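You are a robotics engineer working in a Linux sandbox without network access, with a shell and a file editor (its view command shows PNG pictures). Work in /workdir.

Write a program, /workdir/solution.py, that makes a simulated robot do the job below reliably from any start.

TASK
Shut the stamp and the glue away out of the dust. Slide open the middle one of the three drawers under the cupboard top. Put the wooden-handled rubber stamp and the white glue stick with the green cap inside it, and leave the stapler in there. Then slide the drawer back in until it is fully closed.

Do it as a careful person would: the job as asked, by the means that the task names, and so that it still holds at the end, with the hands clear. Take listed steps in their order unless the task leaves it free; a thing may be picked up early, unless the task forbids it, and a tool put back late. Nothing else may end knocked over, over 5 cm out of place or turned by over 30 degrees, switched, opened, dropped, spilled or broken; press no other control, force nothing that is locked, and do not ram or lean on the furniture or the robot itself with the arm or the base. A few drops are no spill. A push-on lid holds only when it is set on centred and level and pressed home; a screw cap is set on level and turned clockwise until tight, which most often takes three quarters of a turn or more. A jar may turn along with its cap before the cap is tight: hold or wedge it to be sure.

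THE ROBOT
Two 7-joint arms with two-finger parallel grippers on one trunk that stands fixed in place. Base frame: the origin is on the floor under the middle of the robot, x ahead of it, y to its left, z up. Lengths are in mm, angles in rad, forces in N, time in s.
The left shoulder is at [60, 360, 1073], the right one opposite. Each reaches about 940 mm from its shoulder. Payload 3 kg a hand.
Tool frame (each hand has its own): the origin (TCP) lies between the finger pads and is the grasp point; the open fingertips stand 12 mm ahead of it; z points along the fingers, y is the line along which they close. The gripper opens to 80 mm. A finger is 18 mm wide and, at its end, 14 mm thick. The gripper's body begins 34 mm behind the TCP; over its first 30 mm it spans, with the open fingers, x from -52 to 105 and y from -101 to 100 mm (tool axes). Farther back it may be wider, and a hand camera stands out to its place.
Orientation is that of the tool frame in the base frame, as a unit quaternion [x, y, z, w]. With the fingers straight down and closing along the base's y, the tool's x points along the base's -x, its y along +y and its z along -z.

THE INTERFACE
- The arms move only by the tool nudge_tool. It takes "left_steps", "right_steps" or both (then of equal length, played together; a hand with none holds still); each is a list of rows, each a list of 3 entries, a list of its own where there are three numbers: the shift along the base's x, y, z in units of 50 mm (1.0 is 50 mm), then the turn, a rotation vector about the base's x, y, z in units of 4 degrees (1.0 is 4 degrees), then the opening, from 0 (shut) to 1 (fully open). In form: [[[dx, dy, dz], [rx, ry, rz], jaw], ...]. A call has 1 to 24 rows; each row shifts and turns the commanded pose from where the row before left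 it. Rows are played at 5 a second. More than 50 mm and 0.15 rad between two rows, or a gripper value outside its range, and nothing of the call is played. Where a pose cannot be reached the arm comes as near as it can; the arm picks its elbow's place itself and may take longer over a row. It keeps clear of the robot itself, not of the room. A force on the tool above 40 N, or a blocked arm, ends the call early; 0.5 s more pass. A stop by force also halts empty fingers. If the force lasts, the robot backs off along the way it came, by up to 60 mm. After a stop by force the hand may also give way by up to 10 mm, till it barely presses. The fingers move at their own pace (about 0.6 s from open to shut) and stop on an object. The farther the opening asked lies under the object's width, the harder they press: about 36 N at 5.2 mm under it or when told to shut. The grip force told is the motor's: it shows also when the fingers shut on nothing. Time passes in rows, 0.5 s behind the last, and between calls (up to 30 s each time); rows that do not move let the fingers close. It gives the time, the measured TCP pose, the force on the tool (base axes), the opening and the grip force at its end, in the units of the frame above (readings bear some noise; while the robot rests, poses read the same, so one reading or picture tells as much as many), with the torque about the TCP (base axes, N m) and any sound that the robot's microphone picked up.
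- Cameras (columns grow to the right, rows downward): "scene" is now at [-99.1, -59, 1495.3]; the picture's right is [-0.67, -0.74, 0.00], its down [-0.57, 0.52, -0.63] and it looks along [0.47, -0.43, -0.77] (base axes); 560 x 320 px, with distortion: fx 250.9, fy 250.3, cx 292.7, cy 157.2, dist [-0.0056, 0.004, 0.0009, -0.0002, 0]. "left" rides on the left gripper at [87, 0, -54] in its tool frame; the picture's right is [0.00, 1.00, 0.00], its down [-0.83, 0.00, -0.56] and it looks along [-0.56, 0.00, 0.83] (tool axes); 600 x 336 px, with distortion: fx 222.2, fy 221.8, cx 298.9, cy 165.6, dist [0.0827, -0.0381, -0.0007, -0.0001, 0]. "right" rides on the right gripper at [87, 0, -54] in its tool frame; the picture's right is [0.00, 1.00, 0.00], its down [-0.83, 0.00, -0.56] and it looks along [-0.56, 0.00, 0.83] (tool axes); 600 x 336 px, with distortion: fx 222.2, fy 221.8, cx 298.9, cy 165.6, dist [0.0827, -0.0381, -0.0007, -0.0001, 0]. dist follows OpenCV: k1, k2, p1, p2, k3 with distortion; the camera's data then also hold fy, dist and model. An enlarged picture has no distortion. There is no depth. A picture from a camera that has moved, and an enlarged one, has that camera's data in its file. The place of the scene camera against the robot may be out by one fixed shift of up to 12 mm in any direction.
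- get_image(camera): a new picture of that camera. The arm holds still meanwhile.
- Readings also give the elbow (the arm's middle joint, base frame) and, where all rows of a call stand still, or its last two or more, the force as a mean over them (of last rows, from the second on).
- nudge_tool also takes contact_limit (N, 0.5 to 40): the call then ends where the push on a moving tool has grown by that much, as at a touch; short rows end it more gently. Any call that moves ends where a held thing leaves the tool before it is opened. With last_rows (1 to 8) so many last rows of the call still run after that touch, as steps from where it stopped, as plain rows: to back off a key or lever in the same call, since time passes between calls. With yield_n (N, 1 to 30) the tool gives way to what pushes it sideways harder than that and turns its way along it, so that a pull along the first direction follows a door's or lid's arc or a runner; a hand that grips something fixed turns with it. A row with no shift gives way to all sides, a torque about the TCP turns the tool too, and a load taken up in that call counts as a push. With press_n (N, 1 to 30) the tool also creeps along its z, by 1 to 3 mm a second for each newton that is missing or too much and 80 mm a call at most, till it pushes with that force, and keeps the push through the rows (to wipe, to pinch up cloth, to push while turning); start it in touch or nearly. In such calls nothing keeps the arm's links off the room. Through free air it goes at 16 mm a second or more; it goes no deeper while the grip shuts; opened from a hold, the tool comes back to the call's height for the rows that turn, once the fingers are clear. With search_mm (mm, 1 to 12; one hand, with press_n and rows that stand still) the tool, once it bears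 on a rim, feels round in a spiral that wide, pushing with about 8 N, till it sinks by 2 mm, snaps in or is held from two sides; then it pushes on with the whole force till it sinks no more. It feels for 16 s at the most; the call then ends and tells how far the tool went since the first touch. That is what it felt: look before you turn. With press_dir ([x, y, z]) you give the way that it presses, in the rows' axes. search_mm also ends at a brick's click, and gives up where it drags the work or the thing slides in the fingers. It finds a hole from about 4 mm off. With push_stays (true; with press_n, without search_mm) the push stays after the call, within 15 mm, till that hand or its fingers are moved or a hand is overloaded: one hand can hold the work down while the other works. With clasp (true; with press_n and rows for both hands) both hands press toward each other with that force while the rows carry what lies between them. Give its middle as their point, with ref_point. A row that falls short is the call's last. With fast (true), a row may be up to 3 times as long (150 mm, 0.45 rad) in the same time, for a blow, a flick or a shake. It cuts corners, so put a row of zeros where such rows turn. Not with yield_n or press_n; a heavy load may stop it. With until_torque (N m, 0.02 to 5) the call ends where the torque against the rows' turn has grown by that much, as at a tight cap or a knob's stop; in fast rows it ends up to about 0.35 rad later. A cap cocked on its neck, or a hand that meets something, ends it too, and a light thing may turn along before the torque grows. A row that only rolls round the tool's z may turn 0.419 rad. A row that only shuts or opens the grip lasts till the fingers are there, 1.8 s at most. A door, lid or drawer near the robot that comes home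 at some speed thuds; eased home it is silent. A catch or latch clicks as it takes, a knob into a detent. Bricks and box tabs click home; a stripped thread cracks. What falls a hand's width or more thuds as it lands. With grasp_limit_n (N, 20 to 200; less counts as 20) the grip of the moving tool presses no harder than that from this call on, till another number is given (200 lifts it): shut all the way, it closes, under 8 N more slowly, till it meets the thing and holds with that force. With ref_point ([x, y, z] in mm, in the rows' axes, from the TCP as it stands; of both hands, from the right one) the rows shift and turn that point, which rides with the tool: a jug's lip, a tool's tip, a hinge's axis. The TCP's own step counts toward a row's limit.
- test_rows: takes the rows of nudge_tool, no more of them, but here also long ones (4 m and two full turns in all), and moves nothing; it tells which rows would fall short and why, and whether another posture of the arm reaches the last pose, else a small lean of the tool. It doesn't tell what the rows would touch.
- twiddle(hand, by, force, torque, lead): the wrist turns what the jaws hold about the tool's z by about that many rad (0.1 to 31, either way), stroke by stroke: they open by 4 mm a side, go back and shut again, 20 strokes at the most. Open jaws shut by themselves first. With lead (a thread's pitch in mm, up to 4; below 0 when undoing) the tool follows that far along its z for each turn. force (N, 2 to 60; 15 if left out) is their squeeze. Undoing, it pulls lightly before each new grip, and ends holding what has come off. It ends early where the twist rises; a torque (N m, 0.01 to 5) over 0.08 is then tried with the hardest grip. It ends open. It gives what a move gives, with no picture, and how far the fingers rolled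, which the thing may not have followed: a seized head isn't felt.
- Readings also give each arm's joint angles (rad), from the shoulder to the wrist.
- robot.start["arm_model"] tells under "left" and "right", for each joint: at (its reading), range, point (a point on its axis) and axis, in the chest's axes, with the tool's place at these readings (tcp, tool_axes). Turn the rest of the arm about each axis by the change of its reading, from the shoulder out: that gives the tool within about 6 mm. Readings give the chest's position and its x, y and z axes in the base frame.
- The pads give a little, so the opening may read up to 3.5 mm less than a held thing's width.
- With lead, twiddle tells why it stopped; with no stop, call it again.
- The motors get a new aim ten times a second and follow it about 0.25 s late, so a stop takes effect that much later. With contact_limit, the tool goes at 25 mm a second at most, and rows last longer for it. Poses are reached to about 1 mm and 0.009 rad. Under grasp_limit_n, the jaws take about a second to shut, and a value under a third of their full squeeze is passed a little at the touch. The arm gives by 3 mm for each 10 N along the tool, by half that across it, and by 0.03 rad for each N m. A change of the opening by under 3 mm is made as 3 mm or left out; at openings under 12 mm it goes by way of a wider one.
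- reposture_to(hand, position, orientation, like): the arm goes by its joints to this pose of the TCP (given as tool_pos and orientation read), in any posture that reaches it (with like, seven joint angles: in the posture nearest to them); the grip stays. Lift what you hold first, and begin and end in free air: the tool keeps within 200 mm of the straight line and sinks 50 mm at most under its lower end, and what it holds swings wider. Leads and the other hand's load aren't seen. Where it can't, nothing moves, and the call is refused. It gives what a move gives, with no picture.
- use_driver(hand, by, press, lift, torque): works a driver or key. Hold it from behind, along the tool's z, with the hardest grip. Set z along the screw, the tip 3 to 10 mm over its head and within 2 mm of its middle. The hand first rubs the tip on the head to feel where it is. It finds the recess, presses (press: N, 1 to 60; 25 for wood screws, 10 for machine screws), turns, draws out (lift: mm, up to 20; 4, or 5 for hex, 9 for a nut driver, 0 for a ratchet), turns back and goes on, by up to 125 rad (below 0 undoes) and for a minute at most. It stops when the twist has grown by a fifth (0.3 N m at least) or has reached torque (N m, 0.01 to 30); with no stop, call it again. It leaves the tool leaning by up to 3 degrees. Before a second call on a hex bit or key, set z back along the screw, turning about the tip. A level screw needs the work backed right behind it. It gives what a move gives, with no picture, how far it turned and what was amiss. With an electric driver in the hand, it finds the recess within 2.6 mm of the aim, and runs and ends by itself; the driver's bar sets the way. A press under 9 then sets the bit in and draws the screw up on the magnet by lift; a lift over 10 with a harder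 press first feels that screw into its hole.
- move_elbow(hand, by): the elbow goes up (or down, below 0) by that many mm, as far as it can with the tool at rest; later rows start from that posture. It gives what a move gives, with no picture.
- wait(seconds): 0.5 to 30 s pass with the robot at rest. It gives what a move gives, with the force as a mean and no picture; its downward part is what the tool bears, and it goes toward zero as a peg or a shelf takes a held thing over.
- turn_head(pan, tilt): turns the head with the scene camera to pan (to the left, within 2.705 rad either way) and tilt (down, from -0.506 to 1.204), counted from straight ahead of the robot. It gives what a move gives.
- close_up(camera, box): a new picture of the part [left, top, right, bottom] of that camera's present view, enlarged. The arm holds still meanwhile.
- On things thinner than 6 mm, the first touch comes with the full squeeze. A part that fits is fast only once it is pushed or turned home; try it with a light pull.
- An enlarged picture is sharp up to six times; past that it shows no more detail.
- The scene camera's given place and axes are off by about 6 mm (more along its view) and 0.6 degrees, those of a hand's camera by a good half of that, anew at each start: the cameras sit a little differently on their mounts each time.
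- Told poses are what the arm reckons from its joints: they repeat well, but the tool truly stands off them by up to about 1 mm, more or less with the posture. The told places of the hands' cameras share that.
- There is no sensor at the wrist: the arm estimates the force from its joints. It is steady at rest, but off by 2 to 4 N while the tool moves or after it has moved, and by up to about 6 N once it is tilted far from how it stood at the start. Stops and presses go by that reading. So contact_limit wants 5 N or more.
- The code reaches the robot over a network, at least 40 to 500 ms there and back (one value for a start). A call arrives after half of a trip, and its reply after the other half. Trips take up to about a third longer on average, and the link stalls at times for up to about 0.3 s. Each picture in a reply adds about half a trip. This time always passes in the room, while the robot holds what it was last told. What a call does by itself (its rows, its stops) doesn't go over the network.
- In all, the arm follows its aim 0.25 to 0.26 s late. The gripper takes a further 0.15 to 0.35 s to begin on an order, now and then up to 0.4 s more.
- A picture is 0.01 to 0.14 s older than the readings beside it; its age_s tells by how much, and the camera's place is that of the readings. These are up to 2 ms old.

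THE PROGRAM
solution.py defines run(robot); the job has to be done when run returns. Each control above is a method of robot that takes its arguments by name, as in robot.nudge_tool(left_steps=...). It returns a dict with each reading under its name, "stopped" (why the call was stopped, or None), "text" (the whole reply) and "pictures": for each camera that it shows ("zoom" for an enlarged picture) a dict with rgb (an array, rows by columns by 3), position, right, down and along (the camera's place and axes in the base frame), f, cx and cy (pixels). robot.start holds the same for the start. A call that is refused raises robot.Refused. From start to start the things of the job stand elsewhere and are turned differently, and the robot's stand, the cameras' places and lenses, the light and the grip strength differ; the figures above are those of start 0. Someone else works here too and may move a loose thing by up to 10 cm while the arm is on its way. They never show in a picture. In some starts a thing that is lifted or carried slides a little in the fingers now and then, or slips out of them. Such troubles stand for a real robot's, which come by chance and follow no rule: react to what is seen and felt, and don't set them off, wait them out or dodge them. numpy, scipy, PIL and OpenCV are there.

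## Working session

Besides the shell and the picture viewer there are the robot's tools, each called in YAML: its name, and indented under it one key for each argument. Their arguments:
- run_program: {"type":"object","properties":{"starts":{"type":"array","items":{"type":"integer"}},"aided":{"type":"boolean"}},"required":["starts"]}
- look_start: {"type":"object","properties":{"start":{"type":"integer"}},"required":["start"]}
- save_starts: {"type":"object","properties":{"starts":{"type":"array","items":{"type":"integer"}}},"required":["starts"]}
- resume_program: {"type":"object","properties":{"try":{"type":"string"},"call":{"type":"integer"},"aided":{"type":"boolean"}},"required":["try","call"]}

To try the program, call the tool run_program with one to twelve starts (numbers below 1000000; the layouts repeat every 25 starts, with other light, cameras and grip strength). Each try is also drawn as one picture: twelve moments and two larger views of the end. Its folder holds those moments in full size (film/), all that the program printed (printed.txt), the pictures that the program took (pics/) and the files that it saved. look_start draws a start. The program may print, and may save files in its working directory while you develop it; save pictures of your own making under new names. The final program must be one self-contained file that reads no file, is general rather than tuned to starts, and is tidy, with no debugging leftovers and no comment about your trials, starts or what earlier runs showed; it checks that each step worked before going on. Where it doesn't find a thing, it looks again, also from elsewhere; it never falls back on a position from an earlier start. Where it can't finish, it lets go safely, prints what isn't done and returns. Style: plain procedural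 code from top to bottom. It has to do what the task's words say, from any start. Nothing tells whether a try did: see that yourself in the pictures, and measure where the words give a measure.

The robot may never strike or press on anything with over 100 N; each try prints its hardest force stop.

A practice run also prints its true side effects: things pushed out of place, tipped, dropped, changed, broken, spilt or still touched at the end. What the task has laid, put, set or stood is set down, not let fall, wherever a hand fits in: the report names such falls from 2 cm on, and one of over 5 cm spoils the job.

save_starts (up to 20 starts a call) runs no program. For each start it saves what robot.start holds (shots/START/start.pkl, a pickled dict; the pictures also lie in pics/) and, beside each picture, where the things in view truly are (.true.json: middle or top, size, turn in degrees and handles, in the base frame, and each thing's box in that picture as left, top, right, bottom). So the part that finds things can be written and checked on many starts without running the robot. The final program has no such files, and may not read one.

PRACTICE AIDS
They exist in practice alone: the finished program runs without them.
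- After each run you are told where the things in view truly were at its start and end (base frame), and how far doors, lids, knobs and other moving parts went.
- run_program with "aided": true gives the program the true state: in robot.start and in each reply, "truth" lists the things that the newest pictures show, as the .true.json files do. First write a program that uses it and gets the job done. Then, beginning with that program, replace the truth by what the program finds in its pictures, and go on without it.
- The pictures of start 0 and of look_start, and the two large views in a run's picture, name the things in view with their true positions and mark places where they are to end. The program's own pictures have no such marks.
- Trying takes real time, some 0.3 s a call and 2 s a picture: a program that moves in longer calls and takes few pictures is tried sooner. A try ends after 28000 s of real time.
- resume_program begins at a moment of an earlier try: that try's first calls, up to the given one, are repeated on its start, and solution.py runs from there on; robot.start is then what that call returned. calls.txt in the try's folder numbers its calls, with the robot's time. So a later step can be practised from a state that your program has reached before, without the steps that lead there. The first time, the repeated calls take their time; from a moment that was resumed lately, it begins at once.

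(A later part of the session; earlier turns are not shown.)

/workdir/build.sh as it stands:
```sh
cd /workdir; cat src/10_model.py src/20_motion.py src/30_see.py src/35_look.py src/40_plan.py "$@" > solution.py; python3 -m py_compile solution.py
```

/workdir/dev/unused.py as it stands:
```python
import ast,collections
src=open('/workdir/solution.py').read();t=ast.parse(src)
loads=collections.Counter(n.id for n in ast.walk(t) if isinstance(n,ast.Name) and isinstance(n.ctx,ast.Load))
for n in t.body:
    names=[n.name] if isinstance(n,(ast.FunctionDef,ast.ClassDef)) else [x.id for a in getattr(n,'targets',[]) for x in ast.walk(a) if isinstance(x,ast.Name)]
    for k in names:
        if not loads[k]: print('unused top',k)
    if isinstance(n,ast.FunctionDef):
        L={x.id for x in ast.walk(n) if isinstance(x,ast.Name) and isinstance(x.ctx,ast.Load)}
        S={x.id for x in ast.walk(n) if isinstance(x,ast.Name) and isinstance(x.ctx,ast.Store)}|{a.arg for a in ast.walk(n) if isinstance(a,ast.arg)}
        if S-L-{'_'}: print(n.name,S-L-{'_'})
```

```bash
cd /workdir && cat src/30_see.py src/35_look.py
```

```text
# ---------------------------------------------------------------- pictures

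# A finger in the picture (pixels), its pad in the tool frame, and the oak's red, green and blue in white light.
FINGER_OUTLINE = np.array([(160, 220), (228, 220), (228, 285), (165, 336), (0, 336), (0, 315), (70, 295)])
PAD_OUTLINE = np.array([(9, 48, -5), (9, 47.3, 8.6), (9, 38, 8.8), (3, 36, 6.7), (-3, 36.7, 3), (-9, 40, 5),
                        (-9, 39.4, -5), (-9, 47.2, -5)])
OAK = np.array([1.33, 1, 0.61])


def ramp(values, low, high):
    """-1 at low and beyond, +1 at high and beyond."""
    return np.clip((2 * values - low - high) / (high - low), -1, 1).astype(np.float32)


def without_cast(rgb, free):
    """The picture with its colour cast taken out, going by the cupboard's oak."""
    soft = cv2.GaussianBlur(rgb, (0, 0), 2) + 1
    ratios = soft / soft[..., 1:2]
    oak = free & (np.abs(ratios - OAK) < [0.24, 1, 0.17]).all(2)
    return np.float32(rgb * OAK / np.median(ratios[oak], 0)) if oak.any() else rgb


def material_layers(rgb, free):
    """For each material, from -1 to 1, how well each pixel suits it.

    The stamp's beech differs from the cupboard's oak only by a few degrees of hue.
    """
    red, green, blue = cv2.split(cv2.GaussianBlur(rgb, (0, 0), 0.8) + 1)
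    warmth = (red - blue) / red
    wood = np.minimum(ramp(warmth, 0.22, 0.38), ramp(red / green, 1.1, 1.2))
    soft = cv2.split((cv2.GaussianBlur(rgb, (0, 0), 1.2) / 255) ** 1.5)
    hue = np.degrees(np.arctan2(soft[0] - soft[1], soft[1] - soft[2]))
    oak = free & (wood > 0) & (hue > 36) & (hue < 56)
    oak_hue, oak_red = (np.median(hue[oak]), np.median(red[oak])) if oak.any() else (45, 128)
    redder = hue - cv2.medianBlur(np.uint8(np.where(oak, hue, oak_hue) * 4 + 0.5), 121) / 4
    return {"beech": np.min([wood, ramp(redder, 0.8, 3.6), ramp(redder, 14, 10)], 0),
            "green": ramp((green - np.maximum(red, blue)) / green, 0.05, 0.3),
            "metal": ramp(warmth, 0.55, 0.1),
            "plain": -wood,
            "dull": np.min([-wood, ramp(blue / oak_red, 0.95, 0.75), ramp(blue / green, 1.5, 1.25)], 0)}


def edge_layers(rgb):
    """The cosine and sine of twice the edges' direction, weighted by how clear the edges are."""
    down, across = np.gradient(np.log(cv2.GaussianBlur(rgb, (0, 0), 0.7) + 12), axis=(0, 1))
    products = (across ** 2 + down ** 2, across ** 2 - down ** 2, 2 * across * down)
    strength, upright, slant = (cv2.GaussianBlur(product.mean(2), (0, 0), 0.8) for product in products)
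    strength += 0.5 * cv2.GaussianBlur(strength, (0, 0), 4) + 1e-4
    return {"upright": upright / strength, "slant": slant / strength}


def make_view(picture):
    """A hand camera's picture as undistorted layers, which are zero where the fingers hide the room."""
    lens = np.array([[picture["f"], 0, picture["cx"]], [0, picture["fy"], picture["cy"]], [0, 0, 1]])
    rgb = np.asarray(picture["rgb"], np.float32)
    free = np.ones(rgb.shape[:2], np.float32)
    cv2.fillPoly(free, [FINGER_OUTLINE, FINGER_OUTLINE * [-1, 1] + [rgb.shape[1], 0]], 0)
    rgb, free = (cv2.undistort(image, lens, np.array(picture["dist"], float)) for image in (rgb, free))
    free = cv2.erode(free, np.ones((3, 3)), borderValue=0) > 0.99
    rgb = without_cast(rgb, free)
    view = {name: layer * free for name, layer in {**material_layers(rgb, free), **edge_layers(rgb)}.items()}
    axes = np.float32([picture["right"], picture["down"], picture["along"]])
    view.update(free=np.float32(free), light=cv2.GaussianBlur(rgb[..., 1], (0, 0), 0.8),
                eye=np.float32(picture["position"]), axes=axes, matrix=np.float32(lens @ axes))
    return view


def sample(view, layer, points):
    """The values of one of the view's layers where the points show in it; zero outside the picture."""
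    u, v, depth = np.moveaxis((np.float32(points) - view["eye"]) @ view["matrix"].T, -1, 0)
    u, v = (np.where(depth > 10, np.clip(w / np.maximum(depth, 10), -9, 9999), np.float32(-9)) for w in (u, v))
    return cv2.remap(view[layer], u, v, cv2.INTER_LINEAR)


def grid(*spans):
    """All combinations of the values, one a row."""
    return np.stack(np.meshgrid(*spans, indexing="ij"), -1).reshape(-1, len(spans)).astype(float)


def rate_all(rate, tries):
    """The ratings of many tries, worked out part by part."""
    return np.concatenate([rate(part) for part in np.array_split(tries, len(tries) // 8000 + 1)])


def best_of(rate, tries, steps):
    """The best of the tries, refined on two finer grids round it."""
    best = tries[rate_all(rate, tries).argmax()]
    for scale in (1, 0.5):
        tries = best + scale * grid(*[step * np.arange(-2, 3) if step else [0] for step in steps])
        best = tries[rate(tries).argmax()]
    return best


def unit(vectors):
    """The vectors scaled to a length of one."""
    return vectors / (np.linalg.norm(vectors, axis=-1, keepdims=True) + 1e-9)


def camera_error(views):
    """How far the camera sits from its told place, in the tool frame, going by the black finger pads."""
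    def rate(errors):
        total = 0
        for view in views:
            axes = tool_axes(view["pose"])
            for side in (-1, 1):
                corners = view["pose"][:3] + PAD_OUTLINE * [1, side, 1] @ axes.T
                edges = np.roll(corners, -1, 0) - corners
                outward = np.tile(0.6 * side * unit(np.cross(corners - view["eye"], edges)), (4, 1))
                points = np.concatenate([corners + edges * part for part in (0.2, 0.4, 0.6, 0.8)])
                points = points - (errors @ axes.T)[:, None]
                outside, inside = (sample(view, "light", points + step) + 2 for step in (outward, -outward))
                total = total + np.tanh(2 * np.log(outside / inside)).mean(1)
        return total
    return best_of(rate, grid(*[np.arange(-10.5, 10.6, 0.75)] * 3), [0.4] * 3)


# ---------------------------------------------------------------- finding the handles

def handle_match(view, spots):
    """For each spot (x, y), how much more a handle there looks like metal than what lies beside it."""
    bar = grid([0], np.linspace(-38, 38, 9), [0])
    posts = grid([10, 16, 22], [-HANDLE_HALF, HANDLE_HALF], [0])
    middles = np.c_[spots, np.full(len(spots), HANDLE_Z)][:, None]
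    match = 0
    for line, aside in ((bar, [11, 0, 0]), (posts, [0, 13, 0])):
        sides = (middles + line - aside, middles + line + aside)
        beside = np.max([sample(view, "metal", points) for points in sides], 0)
        seen = np.min([sample(view, "free", points) for points in sides], 0)
        match = match + ((sample(view, "metal", middles + line) - beside) * seen).mean(1) / 2
    return match


def fit_handle(view, guess):
    """The place of the handle near a guess, or None if there is none."""
    spots = guess + grid(*[np.arange(-16, 16.1, 0.5)] * 2)
    match = handle_match(view, spots)
    return spots[match > 0.85 * match.max()].mean(0) if match.max() > 0.55 else None


def spot_drawers(view):
    """Roughly where the middle one of three handles in a row is, or None."""
    spots = grid(np.arange(400, 850, 3), np.arange(-560, 120, 4))
    matches = np.array([rate_all(lambda part: handle_match(view, part), spots + [0, side * DRAWER_PITCH])
                        for side in (-1, 0, 1)])
    best = (matches.sum(0) + matches.min(0)).argmax()
    return spots[best] if matches[:, best].min() > 0.3 else None


# ---------------------------------------------------------------- finding the stamp and the glue

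def circle(count):
    """The cosines and sines of so many evenly spaced angles."""
    turns = np.arange(count) * 2 * np.pi / count
    return np.c_[np.cos(turns), np.sin(turns)]


# What a thing looks like, in its own frame. BODY: points within it, by the layer that they show in.
# RIM: points on its sharp edges, with the edge's direction. LIMB: points on the outline of its round
# parts, as (height, radius, share sideways, share lengthways).
BODY = {"glue": [("green", grid([-6, 6], [-6, 6], [66, 78, 90])), ("plain", grid([-6, 6], [-6, 6], [8, 24, 40]))],
        "stamp": [("beech", np.r_[grid([-24, -8, 8, 24], [-9, 9], [12]), grid([0], [0], [30, 42]),
                                  grid([-7, 7], [-7, 7], [55, 68])])]}
RIM = {"glue": np.c_[circle(16) * 11.8, np.full(16, 95), circle(16)[:, ::-1] * [-1, 1], np.zeros(16)],
       "stamp": np.r_[grid(np.linspace(-27, 27, 10), [-14.7, 14.7], [16], [1], [0], [0]),
                      grid([-30.5, 30.5], np.linspace(-12, 12, 6), [16], [0], [1], [0])]}
LIMB = {"glue": grid(np.linspace(5, 92, 12), [12.3], [-1, 1], [0]),
        "stamp": np.r_[np.c_[np.full(32, 62), np.full(32, 15.4), circle(32)], grid([24, 31], [7.2], [-1, 1], [0])]}
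GOOD_MATCH = {"glue": 0.55, "stamp": 0.42}


def turned(vectors, places):
    """Vectors of a thing's own frame along the base's axes, for each of the places."""
    axes = Rotation.from_euler("ZX", places[:, 3:], degrees=True).as_matrix()
    return np.float32(vectors @ axes.swapaxes(1, 2))


def colour_match(views, name, places):
    """For each place and view, how well the thing's colours show there. A view that hides it counts little."""
    parts = [(layer, places[:, None, :3] + turned(points, places)) for layer, points in BODY[name]]
    matches = [np.min([sample(view, layer, points).mean(1) for layer, points in parts], 0) for view in views]
    return np.maximum(np.array(matches).T, -0.3)


def outline_match(views, name, places):
    """For each place and view, how well the picture's edges run along the thing's outline."""
    feet, limb = np.float32(places[:, None, :3]), np.float32(LIMB[name])
    rim, along = feet + turned(RIM[name][:, :3], places), turned(RIM[name][:, 3:], places)
    axis = turned(np.array([[0, 0, 1]]), places)
    centres = feet + axis * limb[:, :1]
    matches = []
    for view in views:
        sight = unit(centres - view["eye"])
        sideways = unit(np.cross(sight, axis))
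        outward = sideways * limb[:, 2:3] + np.cross(sight, sideways) * limb[:, 3:]
        points = np.concatenate([rim, centres + outward * limb[:, 1:2]], 1)
        normals = np.concatenate([np.cross(rim - view["eye"], along), outward], 1)
        u, v = np.moveaxis(unit(normals @ view["axes"][:2].T), -1, 0)
        agreement = sample(view, "upright", points) * (u * u - v * v) + sample(view, "slant", points) * 2 * u * v
        matches.append(agreement.mean(1))
    return np.array(matches).T


def thing_match(views, name, places):
    """For each place and view, how well the thing shows there: about 0 for nothing, 1 at best."""
    return 0.4 * colour_match(views, name, places) + outline_match(views, name, places)


def fit_thing(views, name, guess, reach):
    """The place within reach of a guess at which the views show the thing best, and its match in each view."""
    turns = np.arange(-16, 17, 4) if guess[4] else np.arange(0, 180, 12) if name == "stamp" else [0]
    tries = guess + grid(*[np.arange(-reach, reach + 0.1, 2)] * 2, [0], turns, [0])
    place = best_of(lambda places: thing_match(views, name, places).sum(1), tries,
                    [0.8, 0.8, 0, 2 * (len(turns) > 1), 0])
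    return place, thing_match(views, name, place[None])[0]


def rough_places(name, x, y, z, lean):
    """Grids of places on a level surface: one for a standing thing, one for each way that a lying thing may point."""
    if not lean:
        return [grid(np.arange(*x, 6), np.arange(*y, 6), [z], [0, 45, 90, 135] if name == "stamp" else [0], [0])]
    return [grid(np.arange(*x, 9), np.arange(*y, 9), [z + WIDTH[name] / 2], [yaw, yaw + 20], [lean])
            for yaw in range(0, 360, 40)]


def search(views, name, x, y, heights, leans=(0, 90)):
    """Fit the thing where its colours show best on level surfaces at the heights, and return the best fit."""
    fits = []
    for z, lean in grid(heights, leans):
        for places in rough_places(name, x, y, z, lean):
            rates = rate_all(lambda part: colour_match(views, name, part).sum(1), places)
            for _ in range(1 if lean else 4):
                guess = places[rates.argmax()]
                fits.append(fit_thing(views, name, guess, 12))
                rates[np.linalg.norm(places[:, :2] - guess[:2], axis=1) < 18] = -np.inf
    return max(fits, key=lambda fit: fit[1].sum())


# ---------------------------------------------------------------- finding what else stands about

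CELL = 5


def cells_over(x, y):
    """The middles of the cells that tile a rectangle, in rows and columns."""
    return np.stack(np.meshgrid(np.arange(*x, CELL), np.arange(*y, CELL), indexing="ij"), -1) + CELL / 2


def unexplained(views, layer, cells, z, solids):
    """The cells away from the known solids that show in a layer at height z in every view that sees them."""
    points = np.concatenate([cells, np.full(cells.shape[:2] + (1,), z)], 2)
    rates = np.array([sample(view, layer, points) for view in views])
    return (rates.min(0) > -0.2) & (rates.max(0) > 0.2) & (gaps(points[:, :, None], 0, solids) > 7)


def boxes_round(cells, filled, z, least_area):
    """A solid over the heights z round each patch of filled cells, the largest first."""
    patches, count = ndimage.label(ndimage.binary_opening(filled, np.ones((4, 4))))
    solids = []
    for patch in sorted((cells[patches == i + 1] for i in range(count)), key=len, reverse=True):
        if len(patch) * CELL ** 2 > least_area:
            middle, size, yaw = cv2.minAreaRect(np.float32(patch))
            if size[0] < size[1]:
                size, yaw = size[::-1], yaw - 90
            solids.append(np.r_[middle, np.mean(z), np.array(size) / 2 + CELL, (z[1] - z[0]) / 2, yaw, 0])
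    return solids


# ---------------------------------------------------------------- looking about

# Poses of the right hand for its camera; x and y count from the middle drawer's handle.
HANDLE_POSES = [(-40, 0, 900, 0, 0, -15), (-30, 25, 930, 0, 0, -18)]
DRAWER_POSES = [(190, 0, 920, 0, 0, -20), (150, 35, 950, -15, 0, -10)]
SURVEY_POSES = [(20, -60, 1040, 0, 0, 22), (170, 40, 1010, 0, 0, 20), (120, 150, 1040, -70, 0, -2),
                (50, 190, 1010, -25, 0, 24)]
FURTHER_POSES = [(-20, 40, 1100, 0, 0, 20), (40, -40, 990, 0, 0, 8), (120, -30, 1000, 25, 0, 20),
                 (120, 220, 1000, 0, 0, 15), (170, 0, 1000, 180, 0, -25)]


def take_view(job):
    """A view from the right hand, as it stands now with open fingers."""
    view = make_view(job["robot"].get_image(camera="right")["pictures"]["right"])
    view["pose"] = measured_pose(job, "right", job["pose"]["right"])
    view["eye"] += tool_axes(view["pose"]) @ job["camera_error"]
    return view


def look_from(job, poses, x=0.0):
    """Views from those of the poses that the right hand can get to."""
    poses = shifted(poses, job["handle"][0] + x, job["handle"][1])
    views = [take_view(job) for pose in poses if travel(job, "right", pose)]
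    if not views:
        raise GiveUp("the right hand cannot get to a place to look from")
    return views


def measure_drawer(job):
    """Find the cupboard by its outer handles, and measure how far the middle one stands out. True if seen."""
    for pose in HANDLE_POSES:
        view = look_from(job, [pose])[0]
        right, middle, left = (fit_handle(view, job["handle"] + offset)
                               for offset in ([0, -DRAWER_PITCH], [-job["pulled"], 0], [0, DRAWER_PITCH]))
        if right is not None and middle is not None and left is not None:
            job["handle"] = np.array([(right[0] + left[0]) / 2, middle[1]])
            job["pulled"] = max(job["handle"][0] - middle[0], 0)
            return True
    return False


def find_drawers(job):
    """Find the row of three drawers, and on the way the place of the hand's camera."""
    for x, y in ((0, 0), (0, 130), (-60, -90), (70, 60)):
        go(job, "right", [shifted(HOME["right"], x, y)], 80)
        job["camera_error"] = np.zeros(3)
        far = take_view(job)
        job["handle"] = spot_drawers(far)
        if job["handle"] is not None:
            job["camera_error"] = camera_error([far] + look_from(job, HANDLE_POSES[:1]))
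            if measure_drawer(job):
                return
    raise GiveUp("the three drawers were not found")


def top_spans(job):
    """The ranges of x and y over which things can stand on the cupboard."""
    return job["handle"][0] + np.add(TOP_X, [8, -14]), job["handle"][1] + np.array([-1, 1]) * (TOP_HALF - 10)


def survey(job, names, thorough=False):
    """Find the named things on the cupboard, and the clutter there.

    If a thing is not found, or to be thorough, the hand looks from further places and from behind the clutter.
    """
    job["views"] = []
    for name in names:
        job["place"].pop(name, None)
    for poses, heights in ((SURVEY_POSES, [TOP_Z]), (FURTHER_POSES, [TOP_Z, SCALE_Z])):
        go_home(job)
        job["views"] += look_from(job, poses)
        for name in names:
            place, matches = search(job["views"], name, *top_spans(job), heights)
            if (matches > GOOD_MATCH[name]).sum() >= 2 or (matches > 0.7 * GOOD_MATCH[name]).sum() >= 3:
                job["place"][name] = place
        if not thorough and all(name in job["place"] for name in names):
            break
    cells, known = cells_over(*top_spans(job)), surroundings(job) + thing_solids(job)
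    low = unexplained(job["views"], "plain", cells, TOP_Z + 8, known)
    tall = ndimage.binary_closing(low & unexplained(job["views"], "dull", cells, TOP_Z + 35, known), iterations=2)
    job["clutter"] = (boxes_round(cells, low, (TOP_Z, TOP_Z + 22), 1500)
                      + boxes_round(cells, ndimage.binary_dilation(tall) & low, (TOP_Z, TOP_Z + 74), 5000))


def look_in_drawer(job, names):
    """Find the named things in the open drawer, if they are there, and the stapler."""
    go_home(job)
    views = look_from(job, DRAWER_POSES, -job["pulled"])
    x = job["handle"][0] + np.array([INSIDE_X + 5 - job["pulled"], TOP_X[0] + 10])
    y = job["handle"][1] + np.array([-1, 1]) * (INSIDE_HALF - 5)
    for name in names:
        job["place"].pop(name, None)
        place, matches = search(views, name, x, y, [FLOOR_Z])
        if matches.mean() > GOOD_MATCH[name]:
            job["place"][name] = place
    cells = cells_over(x, y)
    dark = boxes_round(cells, unexplained(views, "plain", cells, FLOOR_Z + 46, thing_solids(job)), (FLOOR_Z, 708), 2500)
    if dark and dark[0][4] < 32:
        job["stapler"] = np.r_[dark[0][:3] + [job["pulled"], 0, 0], 75, 19, dark[0][5:]]
    elif job["stapler"] is None:
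        raise GiveUp("the open drawer with the stapler in it cannot be seen")


def still_there(job, name):
    """Look again on the way to a thing. True if it, and the other thing on top, are where they were."""
    view = take_view(job)
    for other, place in job["place"].items():
        if place[2] >= TOP_Z:
            _, match = fit_thing([view], other, place, 4)
            spans = [np.clip(middle + np.array([-120, 120]), *span) for middle, span in zip(place, top_spans(job))]
            found, best = search([view], other, *spans, [TOP_Z], place[4:])
            faint = match[0] < GOOD_MATCH[other] / 2
            elsewhere = best[0] > max(match[0] + 0.1, GOOD_MATCH[other]) and np.linalg.norm(found[:2] - place[:2]) > 7
            if faint and elsewhere or other == name and (faint or elsewhere):
                return False
    job["views"].append(view)
    job["place"][name], _ = fit_thing(job["views"], name, job["place"][name], 2)
    return True
```

```bash
cd /workdir && sh build.sh && python3 dev/unused.py; awk 'length>120' solution.py | wc -l; tail -5 solution.py; python3 -c "import solution; print('ok')"; grep -n "open(\|truth\|pickle" solution.py; rm -rf dev/src_042; cp -r src dev/src_042
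```

```text
unused top run
0
    for name in THINGS:
        if not in_drawer(job, name):
            print(f"Not done: the {name} was not seen in the drawer.")
    if not shut:
        print("Not done: the drawer was not seen fully closed.")
ok
```

run_program:
  starts: [175,176,177,178,179,180,181,182,183,184,185,186]
  aided: false

```text
start 175: the program ran to its end; ended at 335 s after 127 calls; force stops 0; side effects: none; picture: runs/042_start175/film.png
truly, at the start (base frame, mm): middle cupboard drawer middle [711.0, -295.0, 685.0], slid to 0.0 (shut 0.0, open 290.0); rubber stamp middle [881.0, -250.0, 839.0], turned 127.0 degrees; glue stick middle [771.0, -355.0, 848.0], turned -155.0 degrees; parcel scale tare button middle [604.0, -174.0, 819.0], slid to -0.0 (shut 0.0, open 2.0); parcel scale middle [690.0, -119.0, 809.0], turned -90.0 degrees; tape dispenser middle [640.0, -320.0, 836.0], turned -90.0 degrees
truly, at the end (base frame, mm): middle cupboard drawer middle [711.0, -295.0, 685.0], slid to 0.0 (shut 0.0, open 290.0); rubber stamp middle [703.0, -236.0, 688.0], turned -144.0 degrees; glue stick middle [705.0, -355.0, 697.0], turned -155.0 degrees; parcel scale tare button middle [604.0, -174.0, 819.0], slid to -0.0 (shut 0.0, open 2.0); tape dispenser middle [640.0, -320.0, 836.0], turned -90.0 degrees; parcel scale middle [690.0, -119.0, 809.0], turned -90.0 degrees
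truly, parts that move: middle cupboard drawer slides from 0 (shut) to 290 (open) mm: 0 at the start, 0 to 275.8 on the way, 0 at the end; parcel scale tare button slides from 0 (shut) to 2 (open) mm: -0 at the start, -0 to -0 on the way, -0 at the end; left cupboard drawer slides from 0 (shut) to 290 (open) mm: 0 at the start, 0 to 0 on the way, 0 at the end; right cupboard drawer slides from 0 (shut) to 290 (open) mm: 0 at the start, 0 to 0 on the way, 0 at the end; left cupboard door turns from 0 (shut) to 90 (open) degrees: 0 at the start, 0 to 0 on the way, 0 at the end; right cupboard door turns from 0 (shut) to 90 (open) degrees: 0 at the start, 0 to 0 on the way, 0 at the end; stapler arm turns from 0 (shut) to 9 (open) degrees: -0 at the start, -0 to -0 on the way, -0 at the end; desk lamp switch slides from 0 (shut) to 2 (open) mm: -0 at the start, -0 to -0 on the way, -0 at the end

start 176: the program ran to its end; ended at 311 s after 128 calls; force stops 0; side effects: none; picture: runs/042_start176/film.png
truly, at the start (base frame, mm): middle cupboard drawer middle [711.0, -295.0, 685.0], slid to 0.0 (shut 0.0, open 290.0); rubber stamp middle [727.0, -386.0, 839.0], turned 16.0 degrees; glue stick middle [848.0, -301.0, 848.0], turned 29.0 degrees; parcel scale tare button middle [604.0, -80.0, 819.0], slid to -0.0 (shut 0.0, open 2.0); parcel scale middle [690.0, -25.0, 809.0], turned -90.0 degrees; tape dispenser middle [640.0, -320.0, 836.0], turned -90.0 degrees; ink pad middle [900.0, -20.0, 807.0], turned -90.0 degrees; left cupboard drawer middle [709.0, -62.0, 685.0], slid to 0.0 (shut 0.0, open 290.0); desk lamp middle [781.0, -550.0, 1028.0], turned -90.0 degrees; owl pouch middle [727.0, 236.0, 759.0], its own corners [[614.0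, 318.0, 762.0], [609.0, 172.0, 766.0], [649.0, 147.0, 761.0], [914.0, 231.0, 762.0]], 98% lying open; right cupboard drawer middle [708.0, -529.0, 685.0], slid to 0.0 (shut 0.0, open 290.0); desk lamp plug middle [992.0, -300.0, 980.0], turned -90.0 degrees; desk lamp switch middle [853.0, -597.0, 822.0], slid to -0.0 (shut 0.0, open 2.0)
truly, at the end (base frame, mm): middle cupboard drawer middle [711.0, -295.0, 685.0], slid to -0.0 (shut 0.0, open 290.0); rubber stamp middle [706.0, -239.0, 688.0], turned 151.0 degrees; glue stick middle [706.0, -353.0, 697.0], turned 73.0 degrees; parcel scale tare button middle [604.0, -80.0, 819.0], slid to -0.0 (shut 0.0, open 2.0); tape dispenser middle [640.0, -320.0, 836.0], turned -90.0 degrees; parcel scale middle [690.0, -25.0, 809.0], turned -90.0 degrees
truly, parts that move: middle cupboard drawer slides from 0 (shut) to 290 (open) mm: 0 at the start, 0 to 279.8 on the way, -0 at the end; parcel scale tare button slides from 0 (shut) to 2 (open) mm: -0 at the start, -0 to -0 on the way, -0 at the end; left cupboard drawer slides from 0 (shut) to 290 (open) mm: 0 at the start, 0 to 0 on the way, 0 at the end; right cupboard drawer slides from 0 (shut) to 290 (open) mm: 0 at the start, 0 to 0 on the way, 0 at the end; desk lamp switch slides from 0 (shut) to 2 (open) mm: -0 at the start, -0 to -0 on the way, -0 at the end; left cupboard door turns from 0 (shut) to 90 (open) degrees: 0 at the start, 0 to 0 on the way, 0 at the end; right cupboard door turns from 0 (shut) to 90 (open) degrees: 0 at the start, 0 to 0 on the way, 0 at the end; stapler arm turns from 0 (shut) to 9 (open) degrees: -0 at the start, -0 to -0 on the way, -0 at the end

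start 177: the program ran to its end; ended at 359 s after 153 calls; force stops 0; side effects: none; picture: runs/042_start177/film.png
truly, at the start (base frame, mm): middle cupboard drawer middle [761.0, -245.0, 685.0], slid to 0.0 (shut 0.0, open 290.0); rubber stamp middle [930.0, -108.0, 839.0], turned -148.0 degrees; glue stick middle [881.0, -237.0, 848.0], turned -34.0 degrees; parcel scale tare button middle [621.0, -75.0, 819.0], slid to -0.0 (shut 0.0, open 2.0); parcel scale middle [707.0, -20.0, 809.0], turned -90.0 degrees; tape dispenser middle [690.0, -270.0, 836.0], turned -90.0 degrees
truly, at the end (base frame, mm): middle cupboard drawer middle [761.0, -245.0, 685.0], slid to -0.0 (shut 0.0, open 290.0); rubber stamp middle [755.0, -304.0, 688.0], turned 152.0 degrees; parcel scale tare button middle [621.0, -75.0, 819.0], slid to -0.0 (shut 0.0, open 2.0); tape dispenser middle [690.0, -270.0, 836.0], turned -90.0 degrees; parcel scale middle [707.0, -20.0, 809.0], turned -90.0 degrees
truly, parts that move: middle cupboard drawer slides from 0 (shut) to 290 (open) mm: 0 at the start, 0 to 277.4 on the way, -0 at the end; parcel scale tare button slides from 0 (shut) to 2 (open) mm: -0 at the start, -0 to -0 on the way, -0 at the end; left cupboard drawer slides from 0 (shut) to 290 (open) mm: 0 at the start, 0 to 0 on the way, 0 at the end; right cupboard drawer slides from 0 (shut) to 290 (open) mm: 0 at the start, 0 to 0 on the way, 0 at the end; left cupboard door turns from 0 (shut) to 90 (open) degrees: 0 at the start, 0 to 0 on the way, 0 at the end; right cupboard door turns from 0 (shut) to 90 (open) degrees: 0 at the start, 0 to 0 on the way, 0 at the end; stapler arm turns from 0 (shut) to 9 (open) degrees: -0 at the start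, -0 to -0 on the way, -0 at the end; desk lamp switch slides from 0 (shut) to 2 (open) mm: -0 at the start, -0 to -0 on the way, -0 at the end

start 178: the program ran to its end; ended at 300 s after 126 calls; force stops 0; side effects: none; picture: runs/042_start178/film.png
truly, at the start (base frame, mm): middle cupboard drawer middle [811.0, -295.0, 685.0], slid to 0.0 (shut 0.0, open 290.0); rubber stamp middle [911.0, -343.0, 839.0], turned -132.0 degrees; glue stick middle [836.0, -320.0, 848.0], turned -141.0 degrees; parcel scale tare button middle [704.0, -192.0, 819.0], slid to -0.0 (shut 0.0, open 2.0); parcel scale middle [790.0, -137.0, 809.0], turned -90.0 degrees; tape dispenser middle [740.0, -320.0, 836.0], turned -90.0 degrees
truly, at the end (base frame, mm): middle cupboard drawer middle [811.0, -295.0, 685.0], slid to -0.0 (shut 0.0, open 290.0); rubber stamp middle [804.0, -350.0, 688.0], turned -177.0 degrees; glue stick middle [803.0, -235.0, 697.0], turned 159.0 degrees; parcel scale tare button middle [704.0, -192.0, 819.0], slid to -0.0 (shut 0.0, open 2.0); tape dispenser middle [740.0, -320.0, 836.0], turned -90.0 degrees; parcel scale middle [790.0, -137.0, 809.0], turned -90.0 degrees
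truly, parts that move: middle cupboard drawer slides from 0 (shut) to 290 (open) mm: 0 at the start, 0 to 275.4 on the way, -0 at the end; parcel scale tare button slides from 0 (shut) to 2 (open) mm: -0 at the start, -0 to -0 on the way, -0 at the end; right cupboard drawer slides from 0 (shut) to 290 (open) mm: 0 at the start, 0 to 0 on the way, 0 at the end; left cupboard drawer slides from 0 (shut) to 290 (open) mm: 0 at the start, 0 to 0 on the way, 0 at the end; left cupboard door turns from 0 (shut) to 90 (open) degrees: 0 at the start, 0 to 0 on the way, 0 at the end; right cupboard door turns from 0 (shut) to 90 (open) degrees: 0 at the start, 0 to 0 on the way, 0 at the end; stapler arm turns from 0 (shut) to 9 (open) degrees: -0 at the start, -0 to -0 on the way, -0 at the end; desk lamp switch slides from 0 (shut) to 2 (open) mm: -0 at the start, -0 to -0 on the way, -0 at the end

start 179: the program ran to its end; ended at 305 s after 127 calls; force stops 0; side effects: none; picture: runs/042_start179/film.png
truly, at the start (base frame, mm): middle cupboard drawer middle [711.0, -195.0, 685.0], slid to 0.0 (shut 0.0, open 290.0); rubber stamp middle [703.0, -46.0, 839.0], turned -134.0 degrees; glue stick middle [775.0, -23.0, 848.0], turned 41.0 degrees; parcel scale middle [690.0, 109.0, 809.0], turned -90.0 degrees; parcel scale tare button middle [604.0, 54.0, 819.0], slid to -0.0 (shut 0.0, open 2.0); tape dispenser middle [640.0, -220.0, 836.0], turned -90.0 degrees; ink pad middle [900.0, 80.0, 807.0], turned -90.0 degrees; left cupboard drawer middle [709.0, 38.0, 685.0], slid to 0.0 (shut 0.0, open 290.0); owl pouch middle [727.0, 336.0, 759.0], its own corners [[614.0, 418.0, 762.0], [609.0, 272.0, 766.0], [649.0, 247.0, 761.0], [914.0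, 331.0, 762.0]], 98% lying open; desk lamp plug middle [992.0, -200.0, 980.0], turned -90.0 degrees; desk lamp middle [781.0, -450.0, 1028.0], turned -90.0 degrees
truly, at the end (base frame, mm): middle cupboard drawer middle [711.0, -195.0, 685.0], slid to -0.0 (shut 0.0, open 290.0); rubber stamp middle [705.0, -254.0, 688.0], turned 167.0 degrees; glue stick middle [705.0, -138.0, 697.0], turned 41.0 degrees; tape dispenser middle [640.0, -220.0, 836.0], turned -90.0 degrees; parcel scale tare button middle [604.0, 54.0, 819.0], slid to -0.0 (shut 0.0, open 2.0)
truly, parts that move: middle cupboard drawer slides from 0 (shut) to 290 (open) mm: 0 at the start, 0 to 278.9 on the way, -0 at the end; parcel scale tare button slides from 0 (shut) to 2 (open) mm: -0 at the start, -0 to -0 on the way, -0 at the end; left cupboard drawer slides from 0 (shut) to 290 (open) mm: 0 at the start, 0 to 0 on the way, 0 at the end; right cupboard drawer slides from 0 (shut) to 290 (open) mm: 0 at the start, 0 to 0 on the way, 0 at the end; left cupboard door turns from 0 (shut) to 90 (open) degrees: 0 at the start, 0 to 0 on the way, 0 at the end; right cupboard door turns from 0 (shut) to 90 (open) degrees: 0 at the start, 0 to 0 on the way, 0 at the end; stapler arm turns from 0 (shut) to 9 (open) degrees: -0 at the start, -0 to -0 on the way, -0 at the end; desk lamp switch slides from 0 (shut) to 2 (open) mm: -0 at the start, -0 to -0 on the way, -0 at the end

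start 180: the program ran to its end; ended at 296 s after 126 calls; force stops 0; side effects: none; picture: runs/042_start180/film.png
truly, at the start (base frame, mm): middle cupboard drawer middle [711.0, -195.0, 685.0], slid to 0.0 (shut 0.0, open 290.0); rubber stamp middle [749.0, -270.0, 839.0], turned -131.0 degrees; glue stick middle [854.0, -295.0, 848.0], turned -102.0 degrees; parcel scale tare button middle [645.0, -25.0, 819.0], slid to -0.0 (shut 0.0, open 2.0); tape dispenser middle [640.0, -220.0, 836.0], turned -90.0 degrees; parcel scale middle [731.0, 30.0, 809.0], turned -90.0 degrees
truly, at the end (base frame, mm): middle cupboard drawer middle [711.0, -195.0, 685.0], slid to -0.0 (shut 0.0, open 290.0); rubber stamp middle [704.0, -251.0, 688.0], turned -175.0 degrees; tape dispenser middle [640.0, -220.0, 836.0], turned -90.0 degrees; parcel scale tare button middle [645.0, -25.0, 819.0], slid to -0.0 (shut 0.0, open 2.0)
truly, parts that move: middle cupboard drawer slides from 0 (shut) to 290 (open) mm: 0 at the start, 0 to 277 on the way, -0 at the end; parcel scale tare button slides from 0 (shut) to 2 (open) mm: -0 at the start, -0 to -0 on the way, -0 at the end; left cupboard drawer slides from 0 (shut) to 290 (open) mm: 0 at the start, 0 to 0 on the way, 0 at the end; right cupboard drawer slides from 0 (shut) to 290 (open) mm: 0 at the start, 0 to 0 on the way, 0 at the end; left cupboard door turns from 0 (shut) to 90 (open) degrees: 0 at the start, 0 to 0 on the way, 0 at the end; right cupboard door turns from 0 (shut) to 90 (open) degrees: 0 at the start, 0 to 0 on the way, 0 at the end; stapler arm turns from 0 (shut) to 9 (open) degrees: -0 at the start, -0 to -0 on the way, -0 at the end; desk lamp switch slides from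 0 (shut) to 2 (open) mm: -0 at the start, -0 to -0 on the way, -0 at the end

start 181: the program ran to its end; ended at 307 s after 125 calls; force stops 0; side effects: none; picture: runs/042_start181/film.png
truly, at the start (base frame, mm): middle cupboard drawer middle [711.0, -145.0, 685.0], slid to 0.0 (shut 0.0, open 290.0); rubber stamp middle [731.0, -192.0, 839.0], turned -98.0 degrees; glue stick middle [630.0, 36.0, 848.0], turned -140.0 degrees; parcel scale tare button middle [604.0, 97.0, 819.0], slid to -0.0 (shut 0.0, open 2.0); parcel scale middle [690.0, 152.0, 809.0], turned -90.0 degrees; tape dispenser middle [640.0, -170.0, 836.0], turned -90.0 degrees; ink pad middle [900.0, 130.0, 807.0], turned -90.0 degrees; desk lamp middle [781.0, -400.0, 1028.0], turned -90.0 degrees; left cupboard drawer middle [709.0, 89.0, 685.0], slid to 0.0 (shut 0.0, open 290.0); right cupboard drawer middle [709.0, -379.0, 685.0], slid to 0.0 (shut 0.0, open 290.0); owl pouch middle [727.0, 386.0, 759.0], its own corners [[614.0, 468.0, 762.0], [609.0, 322.0, 766.0], [649.0, 297.0, 761.0], [914.0, 381.0, 762.0]], 98% lying open
truly, at the end (base frame, mm): middle cupboard drawer middle [711.0, -145.0, 685.0], slid to -0.0 (shut 0.0, open 290.0); rubber stamp middle [705.0, -85.0, 688.0], turned 172.0 degrees; glue stick middle [706.0, -202.0, 697.0], turned -141.0 degrees; tape dispenser middle [640.0, -170.0, 836.0], turned -90.0 degrees; parcel scale tare button middle [604.0, 97.0, 819.0], slid to -0.0 (shut 0.0, open 2.0)
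truly, parts that move: middle cupboard drawer slides from 0 (shut) to 290 (open) mm: 0 at the start, 0 to 277.4 on the way, -0 at the end; parcel scale tare button slides from 0 (shut) to 2 (open) mm: -0 at the start, -0 to -0 on the way, -0 at the end; left cupboard drawer slides from 0 (shut) to 290 (open) mm: 0 at the start, 0 to 0 on the way, 0 at the end; right cupboard drawer slides from 0 (shut) to 290 (open) mm: 0 at the start, 0 to 0 on the way, 0 at the end; left cupboard door turns from 0 (shut) to 90 (open) degrees: 0 at the start, 0 to 0 on the way, 0 at the end; right cupboard door turns from 0 (shut) to 90 (open) degrees: 0 at the start, 0 to 0 on the way, 0 at the end; stapler arm turns from 0 (shut) to 9 (open) degrees: -0 at the start, -0 to -0 on the way, -0 at the end; desk lamp switch slides from 0 (shut) to 2 (open) mm: -0 at the start, -0 to -0 on the way, -0 at the end

start 182: the program ran to its end; ended at 510 s after 222 calls; force stops 0; side effects: none; picture: runs/042_start182/film.png
truly, at the start (base frame, mm): middle cupboard drawer middle [761.0, -145.0, 685.0], slid to 0.0 (shut 0.0, open 290.0); rubber stamp middle [823.0, -128.0, 839.0], turned -168.0 degrees; glue stick middle [894.0, -108.0, 848.0], turned -149.0 degrees; parcel scale middle [706.0, 80.0, 809.0], turned -90.0 degrees; parcel scale tare button middle [620.0, 25.0, 819.0], slid to -0.0 (shut 0.0, open 2.0); tape dispenser middle [690.0, -170.0, 836.0], turned -90.0 degrees; desk lamp middle [831.0, -400.0, 1028.0], turned -90.0 degrees; right cupboard drawer middle [759.0, -379.0, 685.0], slid to 0.0 (shut 0.0, open 290.0); owl pouch middle [777.0, 386.0, 759.0], its own corners [[664.0, 468.0, 762.0], [659.0, 322.0, 766.0], [699.0, 297.0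, 761.0], [964.0, 381.0, 762.0]], 98% lying open; left cupboard drawer middle [759.0, 89.0, 685.0], slid to 0.0 (shut 0.0, open 290.0); ink pad middle [950.0, 130.0, 807.0], turned -90.0 degrees; desk lamp switch middle [903.0, -447.0, 822.0], slid to -0.0 (shut 0.0, open 2.0)
truly, at the end (base frame, mm): middle cupboard drawer middle [761.0, -145.0, 685.0], slid to -0.0 (shut 0.0, open 290.0); rubber stamp middle [754.0, -202.0, 688.0], turned 147.0 degrees; glue stick middle [754.0, -93.0, 697.0], turned 176.0 degrees; tape dispenser middle [690.0, -170.0, 836.0], turned -90.0 degrees; parcel scale tare button middle [620.0, 25.0, 819.0], slid to -0.0 (shut 0.0, open 2.0)
truly, parts that move: middle cupboard drawer slides from 0 (shut) to 290 (open) mm: 0 at the start, 0 to 277.5 on the way, -0 at the end; parcel scale tare button slides from 0 (shut) to 2 (open) mm: -0 at the start, -0 to -0 on the way, -0 at the end; right cupboard drawer slides from 0 (shut) to 290 (open) mm: 0 at the start, 0 to 0 on the way, 0 at the end; left cupboard drawer slides from 0 (shut) to 290 (open) mm: 0 at the start, 0 to 0 on the way, 0 at the end; desk lamp switch slides from 0 (shut) to 2 (open) mm: -0 at the start, -0 to -0 on the way, -0 at the end; left cupboard door turns from 0 (shut) to 90 (open) degrees: 0 at the start, 0 to 0 on the way, 0 at the end; right cupboard door turns from 0 (shut) to 90 (open) degrees: 0 at the start, 0 to 0 on the way, 0 at the end; stapler arm turns from 0 (shut) to 9 (open) degrees: -0 at the start, -0 to -0 on the way, -0 at the end

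start 183: the program ran to its end; ended at 280 s after 127 calls; force stops 0; side effects: none; picture: runs/042_start183/film.png
truly, at the start (base frame, mm): middle cupboard drawer middle [711.0, -145.0, 685.0], slid to 0.0 (shut 0.0, open 290.0); rubber stamp middle [737.0, -93.0, 839.0], turned -39.0 degrees; glue stick middle [838.0, -144.0, 848.0], turned -140.0 degrees; tape dispenser middle [640.0, -170.0, 836.0], turned -90.0 degrees; parcel scale tare button middle [643.0, 25.0, 819.0], slid to -0.0 (shut 0.0, open 2.0); desk lamp middle [781.0, -400.0, 1028.0], turned -90.0 degrees; parcel scale middle [729.0, 80.0, 809.0], turned -90.0 degrees
truly, at the end (base frame, mm): middle cupboard drawer middle [711.0, -145.0, 685.0], slid to -0.0 (shut 0.0, open 290.0); rubber stamp middle [705.0, -205.0, 688.0], turned 21.0 degrees; glue stick middle [705.0, -89.0, 697.0], turned -130.0 degrees; tape dispenser middle [640.0, -170.0, 836.0], turned -90.0 degrees; parcel scale tare button middle [643.0, 25.0, 819.0], slid to -0.0 (shut 0.0, open 2.0)
truly, parts that move: middle cupboard drawer slides from 0 (shut) to 290 (open) mm: 0 at the start, 0 to 277.3 on the way, -0 at the end; parcel scale tare button slides from 0 (shut) to 2 (open) mm: -0 at the start, -0 to -0 on the way, -0 at the end; right cupboard drawer slides from 0 (shut) to 290 (open) mm: 0 at the start, 0 to 0 on the way, 0 at the end; left cupboard drawer slides from 0 (shut) to 290 (open) mm: 0 at the start, 0 to 0 on the way, 0 at the end; left cupboard door turns from 0 (shut) to 90 (open) degrees: 0 at the start, 0 to 0 on the way, 0 at the end; right cupboard door turns from 0 (shut) to 90 (open) degrees: 0 at the start, 0 to 0 on the way, 0 at the end; stapler arm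 turns from 0 (shut) to 9 (open) degrees: -0 at the start, -0 to -0 on the way, -0 at the end; desk lamp switch slides from 0 (shut) to 2 (open) mm: -0 at the start, -0 to -0 on the way, -0 at the end

start 184: the program ran to its end; ended at 313 s after 127 calls; force stops 0; side effects: none; picture: runs/042_start184/film.png
truly, at the start (base frame, mm): middle cupboard drawer middle [711.0, -195.0, 685.0], slid to 0.0 (shut 0.0, open 290.0); rubber stamp middle [585.0, -27.0, 839.0], turned -125.0 degrees; glue stick middle [825.0, -84.0, 848.0], turned -40.0 degrees; parcel scale tare button middle [604.0, 52.0, 819.0], slid to -0.0 (shut 0.0, open 2.0); parcel scale middle [690.0, 107.0, 809.0], turned -90.0 degrees; tape dispenser middle [640.0, -220.0, 836.0], turned -90.0 degrees; desk lamp middle [781.0, -450.0, 1028.0], turned -90.0 degrees; left cupboard drawer middle [709.0, 38.0, 685.0], slid to 0.0 (shut 0.0, open 290.0); owl pouch middle [727.0, 336.0, 759.0], its own corners [[614.0, 418.0, 762.0], [609.0, 272.0, 766.0], [649.0, 247.0, 761.0], [914.0, 331.0, 762.0]], 98% lying open; ink pad middle [900.0, 80.0, 807.0], turned -90.0 degrees; desk lamp switch middle [853.0, -497.0, 822.0], slid to -0.0 (shut 0.0, open 2.0); right cupboard drawer middle [708.0, -429.0, 685.0], slid to 0.0 (shut 0.0, open 290.0)
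truly, at the end (base frame, mm): middle cupboard drawer middle [711.0, -195.0, 685.0], slid to -0.0 (shut 0.0, open 290.0); rubber stamp middle [706.0, -252.0, 688.0], turned -171.0 degrees; glue stick middle [704.0, -136.0, 697.0], turned -25.0 degrees; tape dispenser middle [640.0, -220.0, 836.0], turned -90.0 degrees; parcel scale tare button middle [604.0, 52.0, 819.0], slid to -0.0 (shut 0.0, open 2.0)
truly, parts that move: middle cupboard drawer slides from 0 (shut) to 290 (open) mm: 0 at the start, 0 to 278 on the way, -0 at the end; parcel scale tare button slides from 0 (shut) to 2 (open) mm: -0 at the start, -0 to -0 on the way, -0 at the end; left cupboard drawer slides from 0 (shut) to 290 (open) mm: 0 at the start, 0 to 0 on the way, 0 at the end; desk lamp switch slides from 0 (shut) to 2 (open) mm: -0 at the start, -0 to -0 on the way, -0 at the end; right cupboard drawer slides from 0 (shut) to 290 (open) mm: 0 at the start, 0 to 0 on the way, 0 at the end; left cupboard door turns from 0 (shut) to 90 (open) degrees: 0 at the start, 0 to 0 on the way, 0 at the end; right cupboard door turns from 0 (shut) to 90 (open) degrees: 0 at the start, 0 to 0 on the way, 0 at the end; stapler arm turns from 0 (shut) to 9 (open) degrees: -0 at the start, -0 to -0 on the way, -0 at the end

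start 185: the program ran to its end; ended at 295 s after 127 calls; force stops 0; side effects: none; picture: runs/042_start185/film.png
truly, at the start (base frame, mm): middle cupboard drawer middle [761.0, -245.0, 685.0], slid to 0.0 (shut 0.0, open 290.0); rubber stamp middle [861.0, -271.0, 839.0], turned -28.0 degrees; glue stick middle [925.0, -215.0, 848.0], turned -81.0 degrees; tape dispenser middle [690.0, -270.0, 836.0], turned -90.0 degrees; parcel scale tare button middle [654.0, -114.0, 819.0], slid to -0.0 (shut 0.0, open 2.0); parcel scale middle [740.0, -59.0, 809.0], turned -90.0 degrees
truly, at the end (base frame, mm): middle cupboard drawer middle [761.0, -245.0, 685.0], slid to 0.0 (shut 0.0, open 290.0); glue stick middle [753.0, -192.0, 697.0], turned 24.0 degrees; parcel scale tare button middle [654.0, -114.0, 819.0], slid to -0.0 (shut 0.0, open 2.0); tape dispenser middle [690.0, -270.0, 836.0], turned -90.0 degrees; parcel scale middle [740.0, -59.0, 809.0], turned -90.0 degrees
truly, parts that move: middle cupboard drawer slides from 0 (shut) to 290 (open) mm: 0 at the start, 0 to 276 on the way, 0 at the end; parcel scale tare button slides from 0 (shut) to 2 (open) mm: -0 at the start, -0 to -0 on the way, -0 at the end; right cupboard drawer slides from 0 (shut) to 290 (open) mm: 0 at the start, 0 to 0 on the way, 0 at the end; left cupboard drawer slides from 0 (shut) to 290 (open) mm: 0 at the start, 0 to 0 on the way, 0 at the end; left cupboard door turns from 0 (shut) to 90 (open) degrees: 0 at the start, 0 to 0 on the way, 0 at the end; right cupboard door turns from 0 (shut) to 90 (open) degrees: 0 at the start, 0 to 0 on the way, 0 at the end; stapler arm turns from 0 (shut) to 9 (open) degrees: -0 at the start, -0 to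 -0 on the way, -0 at the end; desk lamp switch slides from 0 (shut) to 2 (open) mm: -0 at the start, -0 to -0 on the way, -0 at the end

start 186: the program ran to its end; ended at 319 s after 127 calls; force stops 0; side effects: none; picture: runs/042_start186/film.png
truly, at the start (base frame, mm): middle cupboard drawer middle [711.0, -195.0, 685.0], slid to 0.0 (shut 0.0, open 290.0); rubber stamp middle [806.0, -167.0, 839.0], turned 80.0 degrees; glue stick middle [777.0, -282.0, 848.0], turned -53.0 degrees; parcel scale tare button middle [650.0, -25.0, 819.0], slid to -0.0 (shut 0.0, open 2.0); parcel scale middle [736.0, 30.0, 809.0], turned -90.0 degrees; tape dispenser middle [640.0, -220.0, 836.0], turned -90.0 degrees; ink pad middle [900.0, 80.0, 807.0], turned -90.0 degrees; left cupboard drawer middle [709.0, 39.0, 685.0], slid to 0.0 (shut 0.0, open 290.0); desk lamp plug middle [992.0, -200.0, 980.0], turned -90.0 degrees; desk lamp middle [781.0, -450.0, 1028.0], turned -90.0 degrees; desk lamp cord middle [945.0, -243.0, 837.0]; owl pouch middle [727.0, 336.0, 759.0], its own corners [[614.0, 418.0, 762.0], [609.0, 272.0, 766.0], [649.0, 247.0, 761.0], [914.0, 331.0, 762.0]], 98% lying open
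truly, at the end (base frame, mm): middle cupboard drawer middle [711.0, -195.0, 685.0], slid to -0.0 (shut 0.0, open 290.0); rubber stamp middle [703.0, -137.0, 688.0], turned -174.0 degrees; glue stick middle [704.0, -254.0, 697.0], turned -38.0 degrees; tape dispenser middle [640.0, -220.0, 836.0], turned -90.0 degrees; parcel scale tare button middle [650.0, -25.0, 819.0], slid to -0.0 (shut 0.0, open 2.0)
truly, parts that move: middle cupboard drawer slides from 0 (shut) to 290 (open) mm: 0 at the start, 0 to 276.6 on the way, -0 at the end; parcel scale tare button slides from 0 (shut) to 2 (open) mm: -0 at the start, -0 to -0 on the way, -0 at the end; left cupboard drawer slides from 0 (shut) to 290 (open) mm: 0 at the start, 0 to 0 on the way, 0 at the end; right cupboard drawer slides from 0 (shut) to 290 (open) mm: 0 at the start, 0 to 0 on the way, 0 at the end; left cupboard door turns from 0 (shut) to 90 (open) degrees: 0 at the start, 0 to 0 on the way, 0 at the end; right cupboard door turns from 0 (shut) to 90 (open) degrees: 0 at the start, 0 to 0 on the way, 0 at the end; stapler arm turns from 0 (shut) to 9 (open) degrees: -0 at the start, -0 to -0 on the way, -0 at the end; desk lamp switch slides from 0 (shut) to 2 (open) mm: -0 at the start, -0 to -0 on the way, -0 at the end
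```

```bash
cd /workdir && for s in 175 176 177 178 179 180 181 182 183 184 185 186; do echo "$s: printed=[$(cat runs/042_start$s/printed.txt)] $(ls runs/042_start$s/pics/*.png | wc -l)"; done; for s in 177 180 185; do ls runs/042_start$s/pics/*right.png | tail -4; done; cat dev/mp.py
```

```text
175: printed=[] 25
176: printed=[] 25
177: printed=[] 31
178: printed=[] 25
179: printed=[] 25
180: printed=[] 25
181: printed=[] 25
182: printed=[] 49
183: printed=[] 25
184: printed=[] 25
185: printed=[] 25
186: printed=[] 25
runs/042_start177/pics/138_right.png
runs/042_start177/pics/152_right.png
runs/042_start177/pics/154_right.png
runs/042_start177/pics/185_right.png
runs/042_start180/pics/107_right.png
runs/042_start180/pics/122_right.png
runs/042_start180/pics/124_right.png
runs/042_start180/pics/154_right.png
runs/042_start185/pics/108_right.png
runs/042_start185/pics/124_right.png
runs/042_start185/pics/126_right.png
runs/042_start185/pics/156_right.png
import sys,cv2,numpy as np,pickle
out=sys.argv[1]; cols=int(sys.argv[2]); sc=float(sys.argv[3]); ims=[]
for f in sys.argv[4:]:
    im = pickle.load(open(f,'rb'))['pic']['rgb'][:,:,::-1] if f.endswith('.pkl') else cv2.imread(f)
    im=cv2.resize(im,None,fx=sc,fy=sc,interpolation=cv2.INTER_CUBIC)
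    cv2.putText(im,f.split('/')[-1],(5,15),0,0.5,(0,255,255),1); ims.append(im)
H=max(i.shape[0] for i in ims)+4; W=max(i.shape[1] for i in ims)+4
ims=[cv2.copyMakeBorder(i,0,H-i.shape[0],0,W-i.shape[1],0) for i in ims]
while len(ims)%cols: ims.append(np.zeros_like(ims[0]))
cv2.imwrite(out,np.vstack([np.hstack(ims[i:i+cols]) for i in range(0,len(ims),cols)]))
```

```bash
cd /workdir && python3 dev/mp.py dev/a.png 3 0.9 runs/042_start177/pics/{152,154,185}_right.png runs/042_start180/pics/{122,124,154}_right.png runs/042_start185/pics/{124,126,156}_right.png
```

```text
(no output)
```

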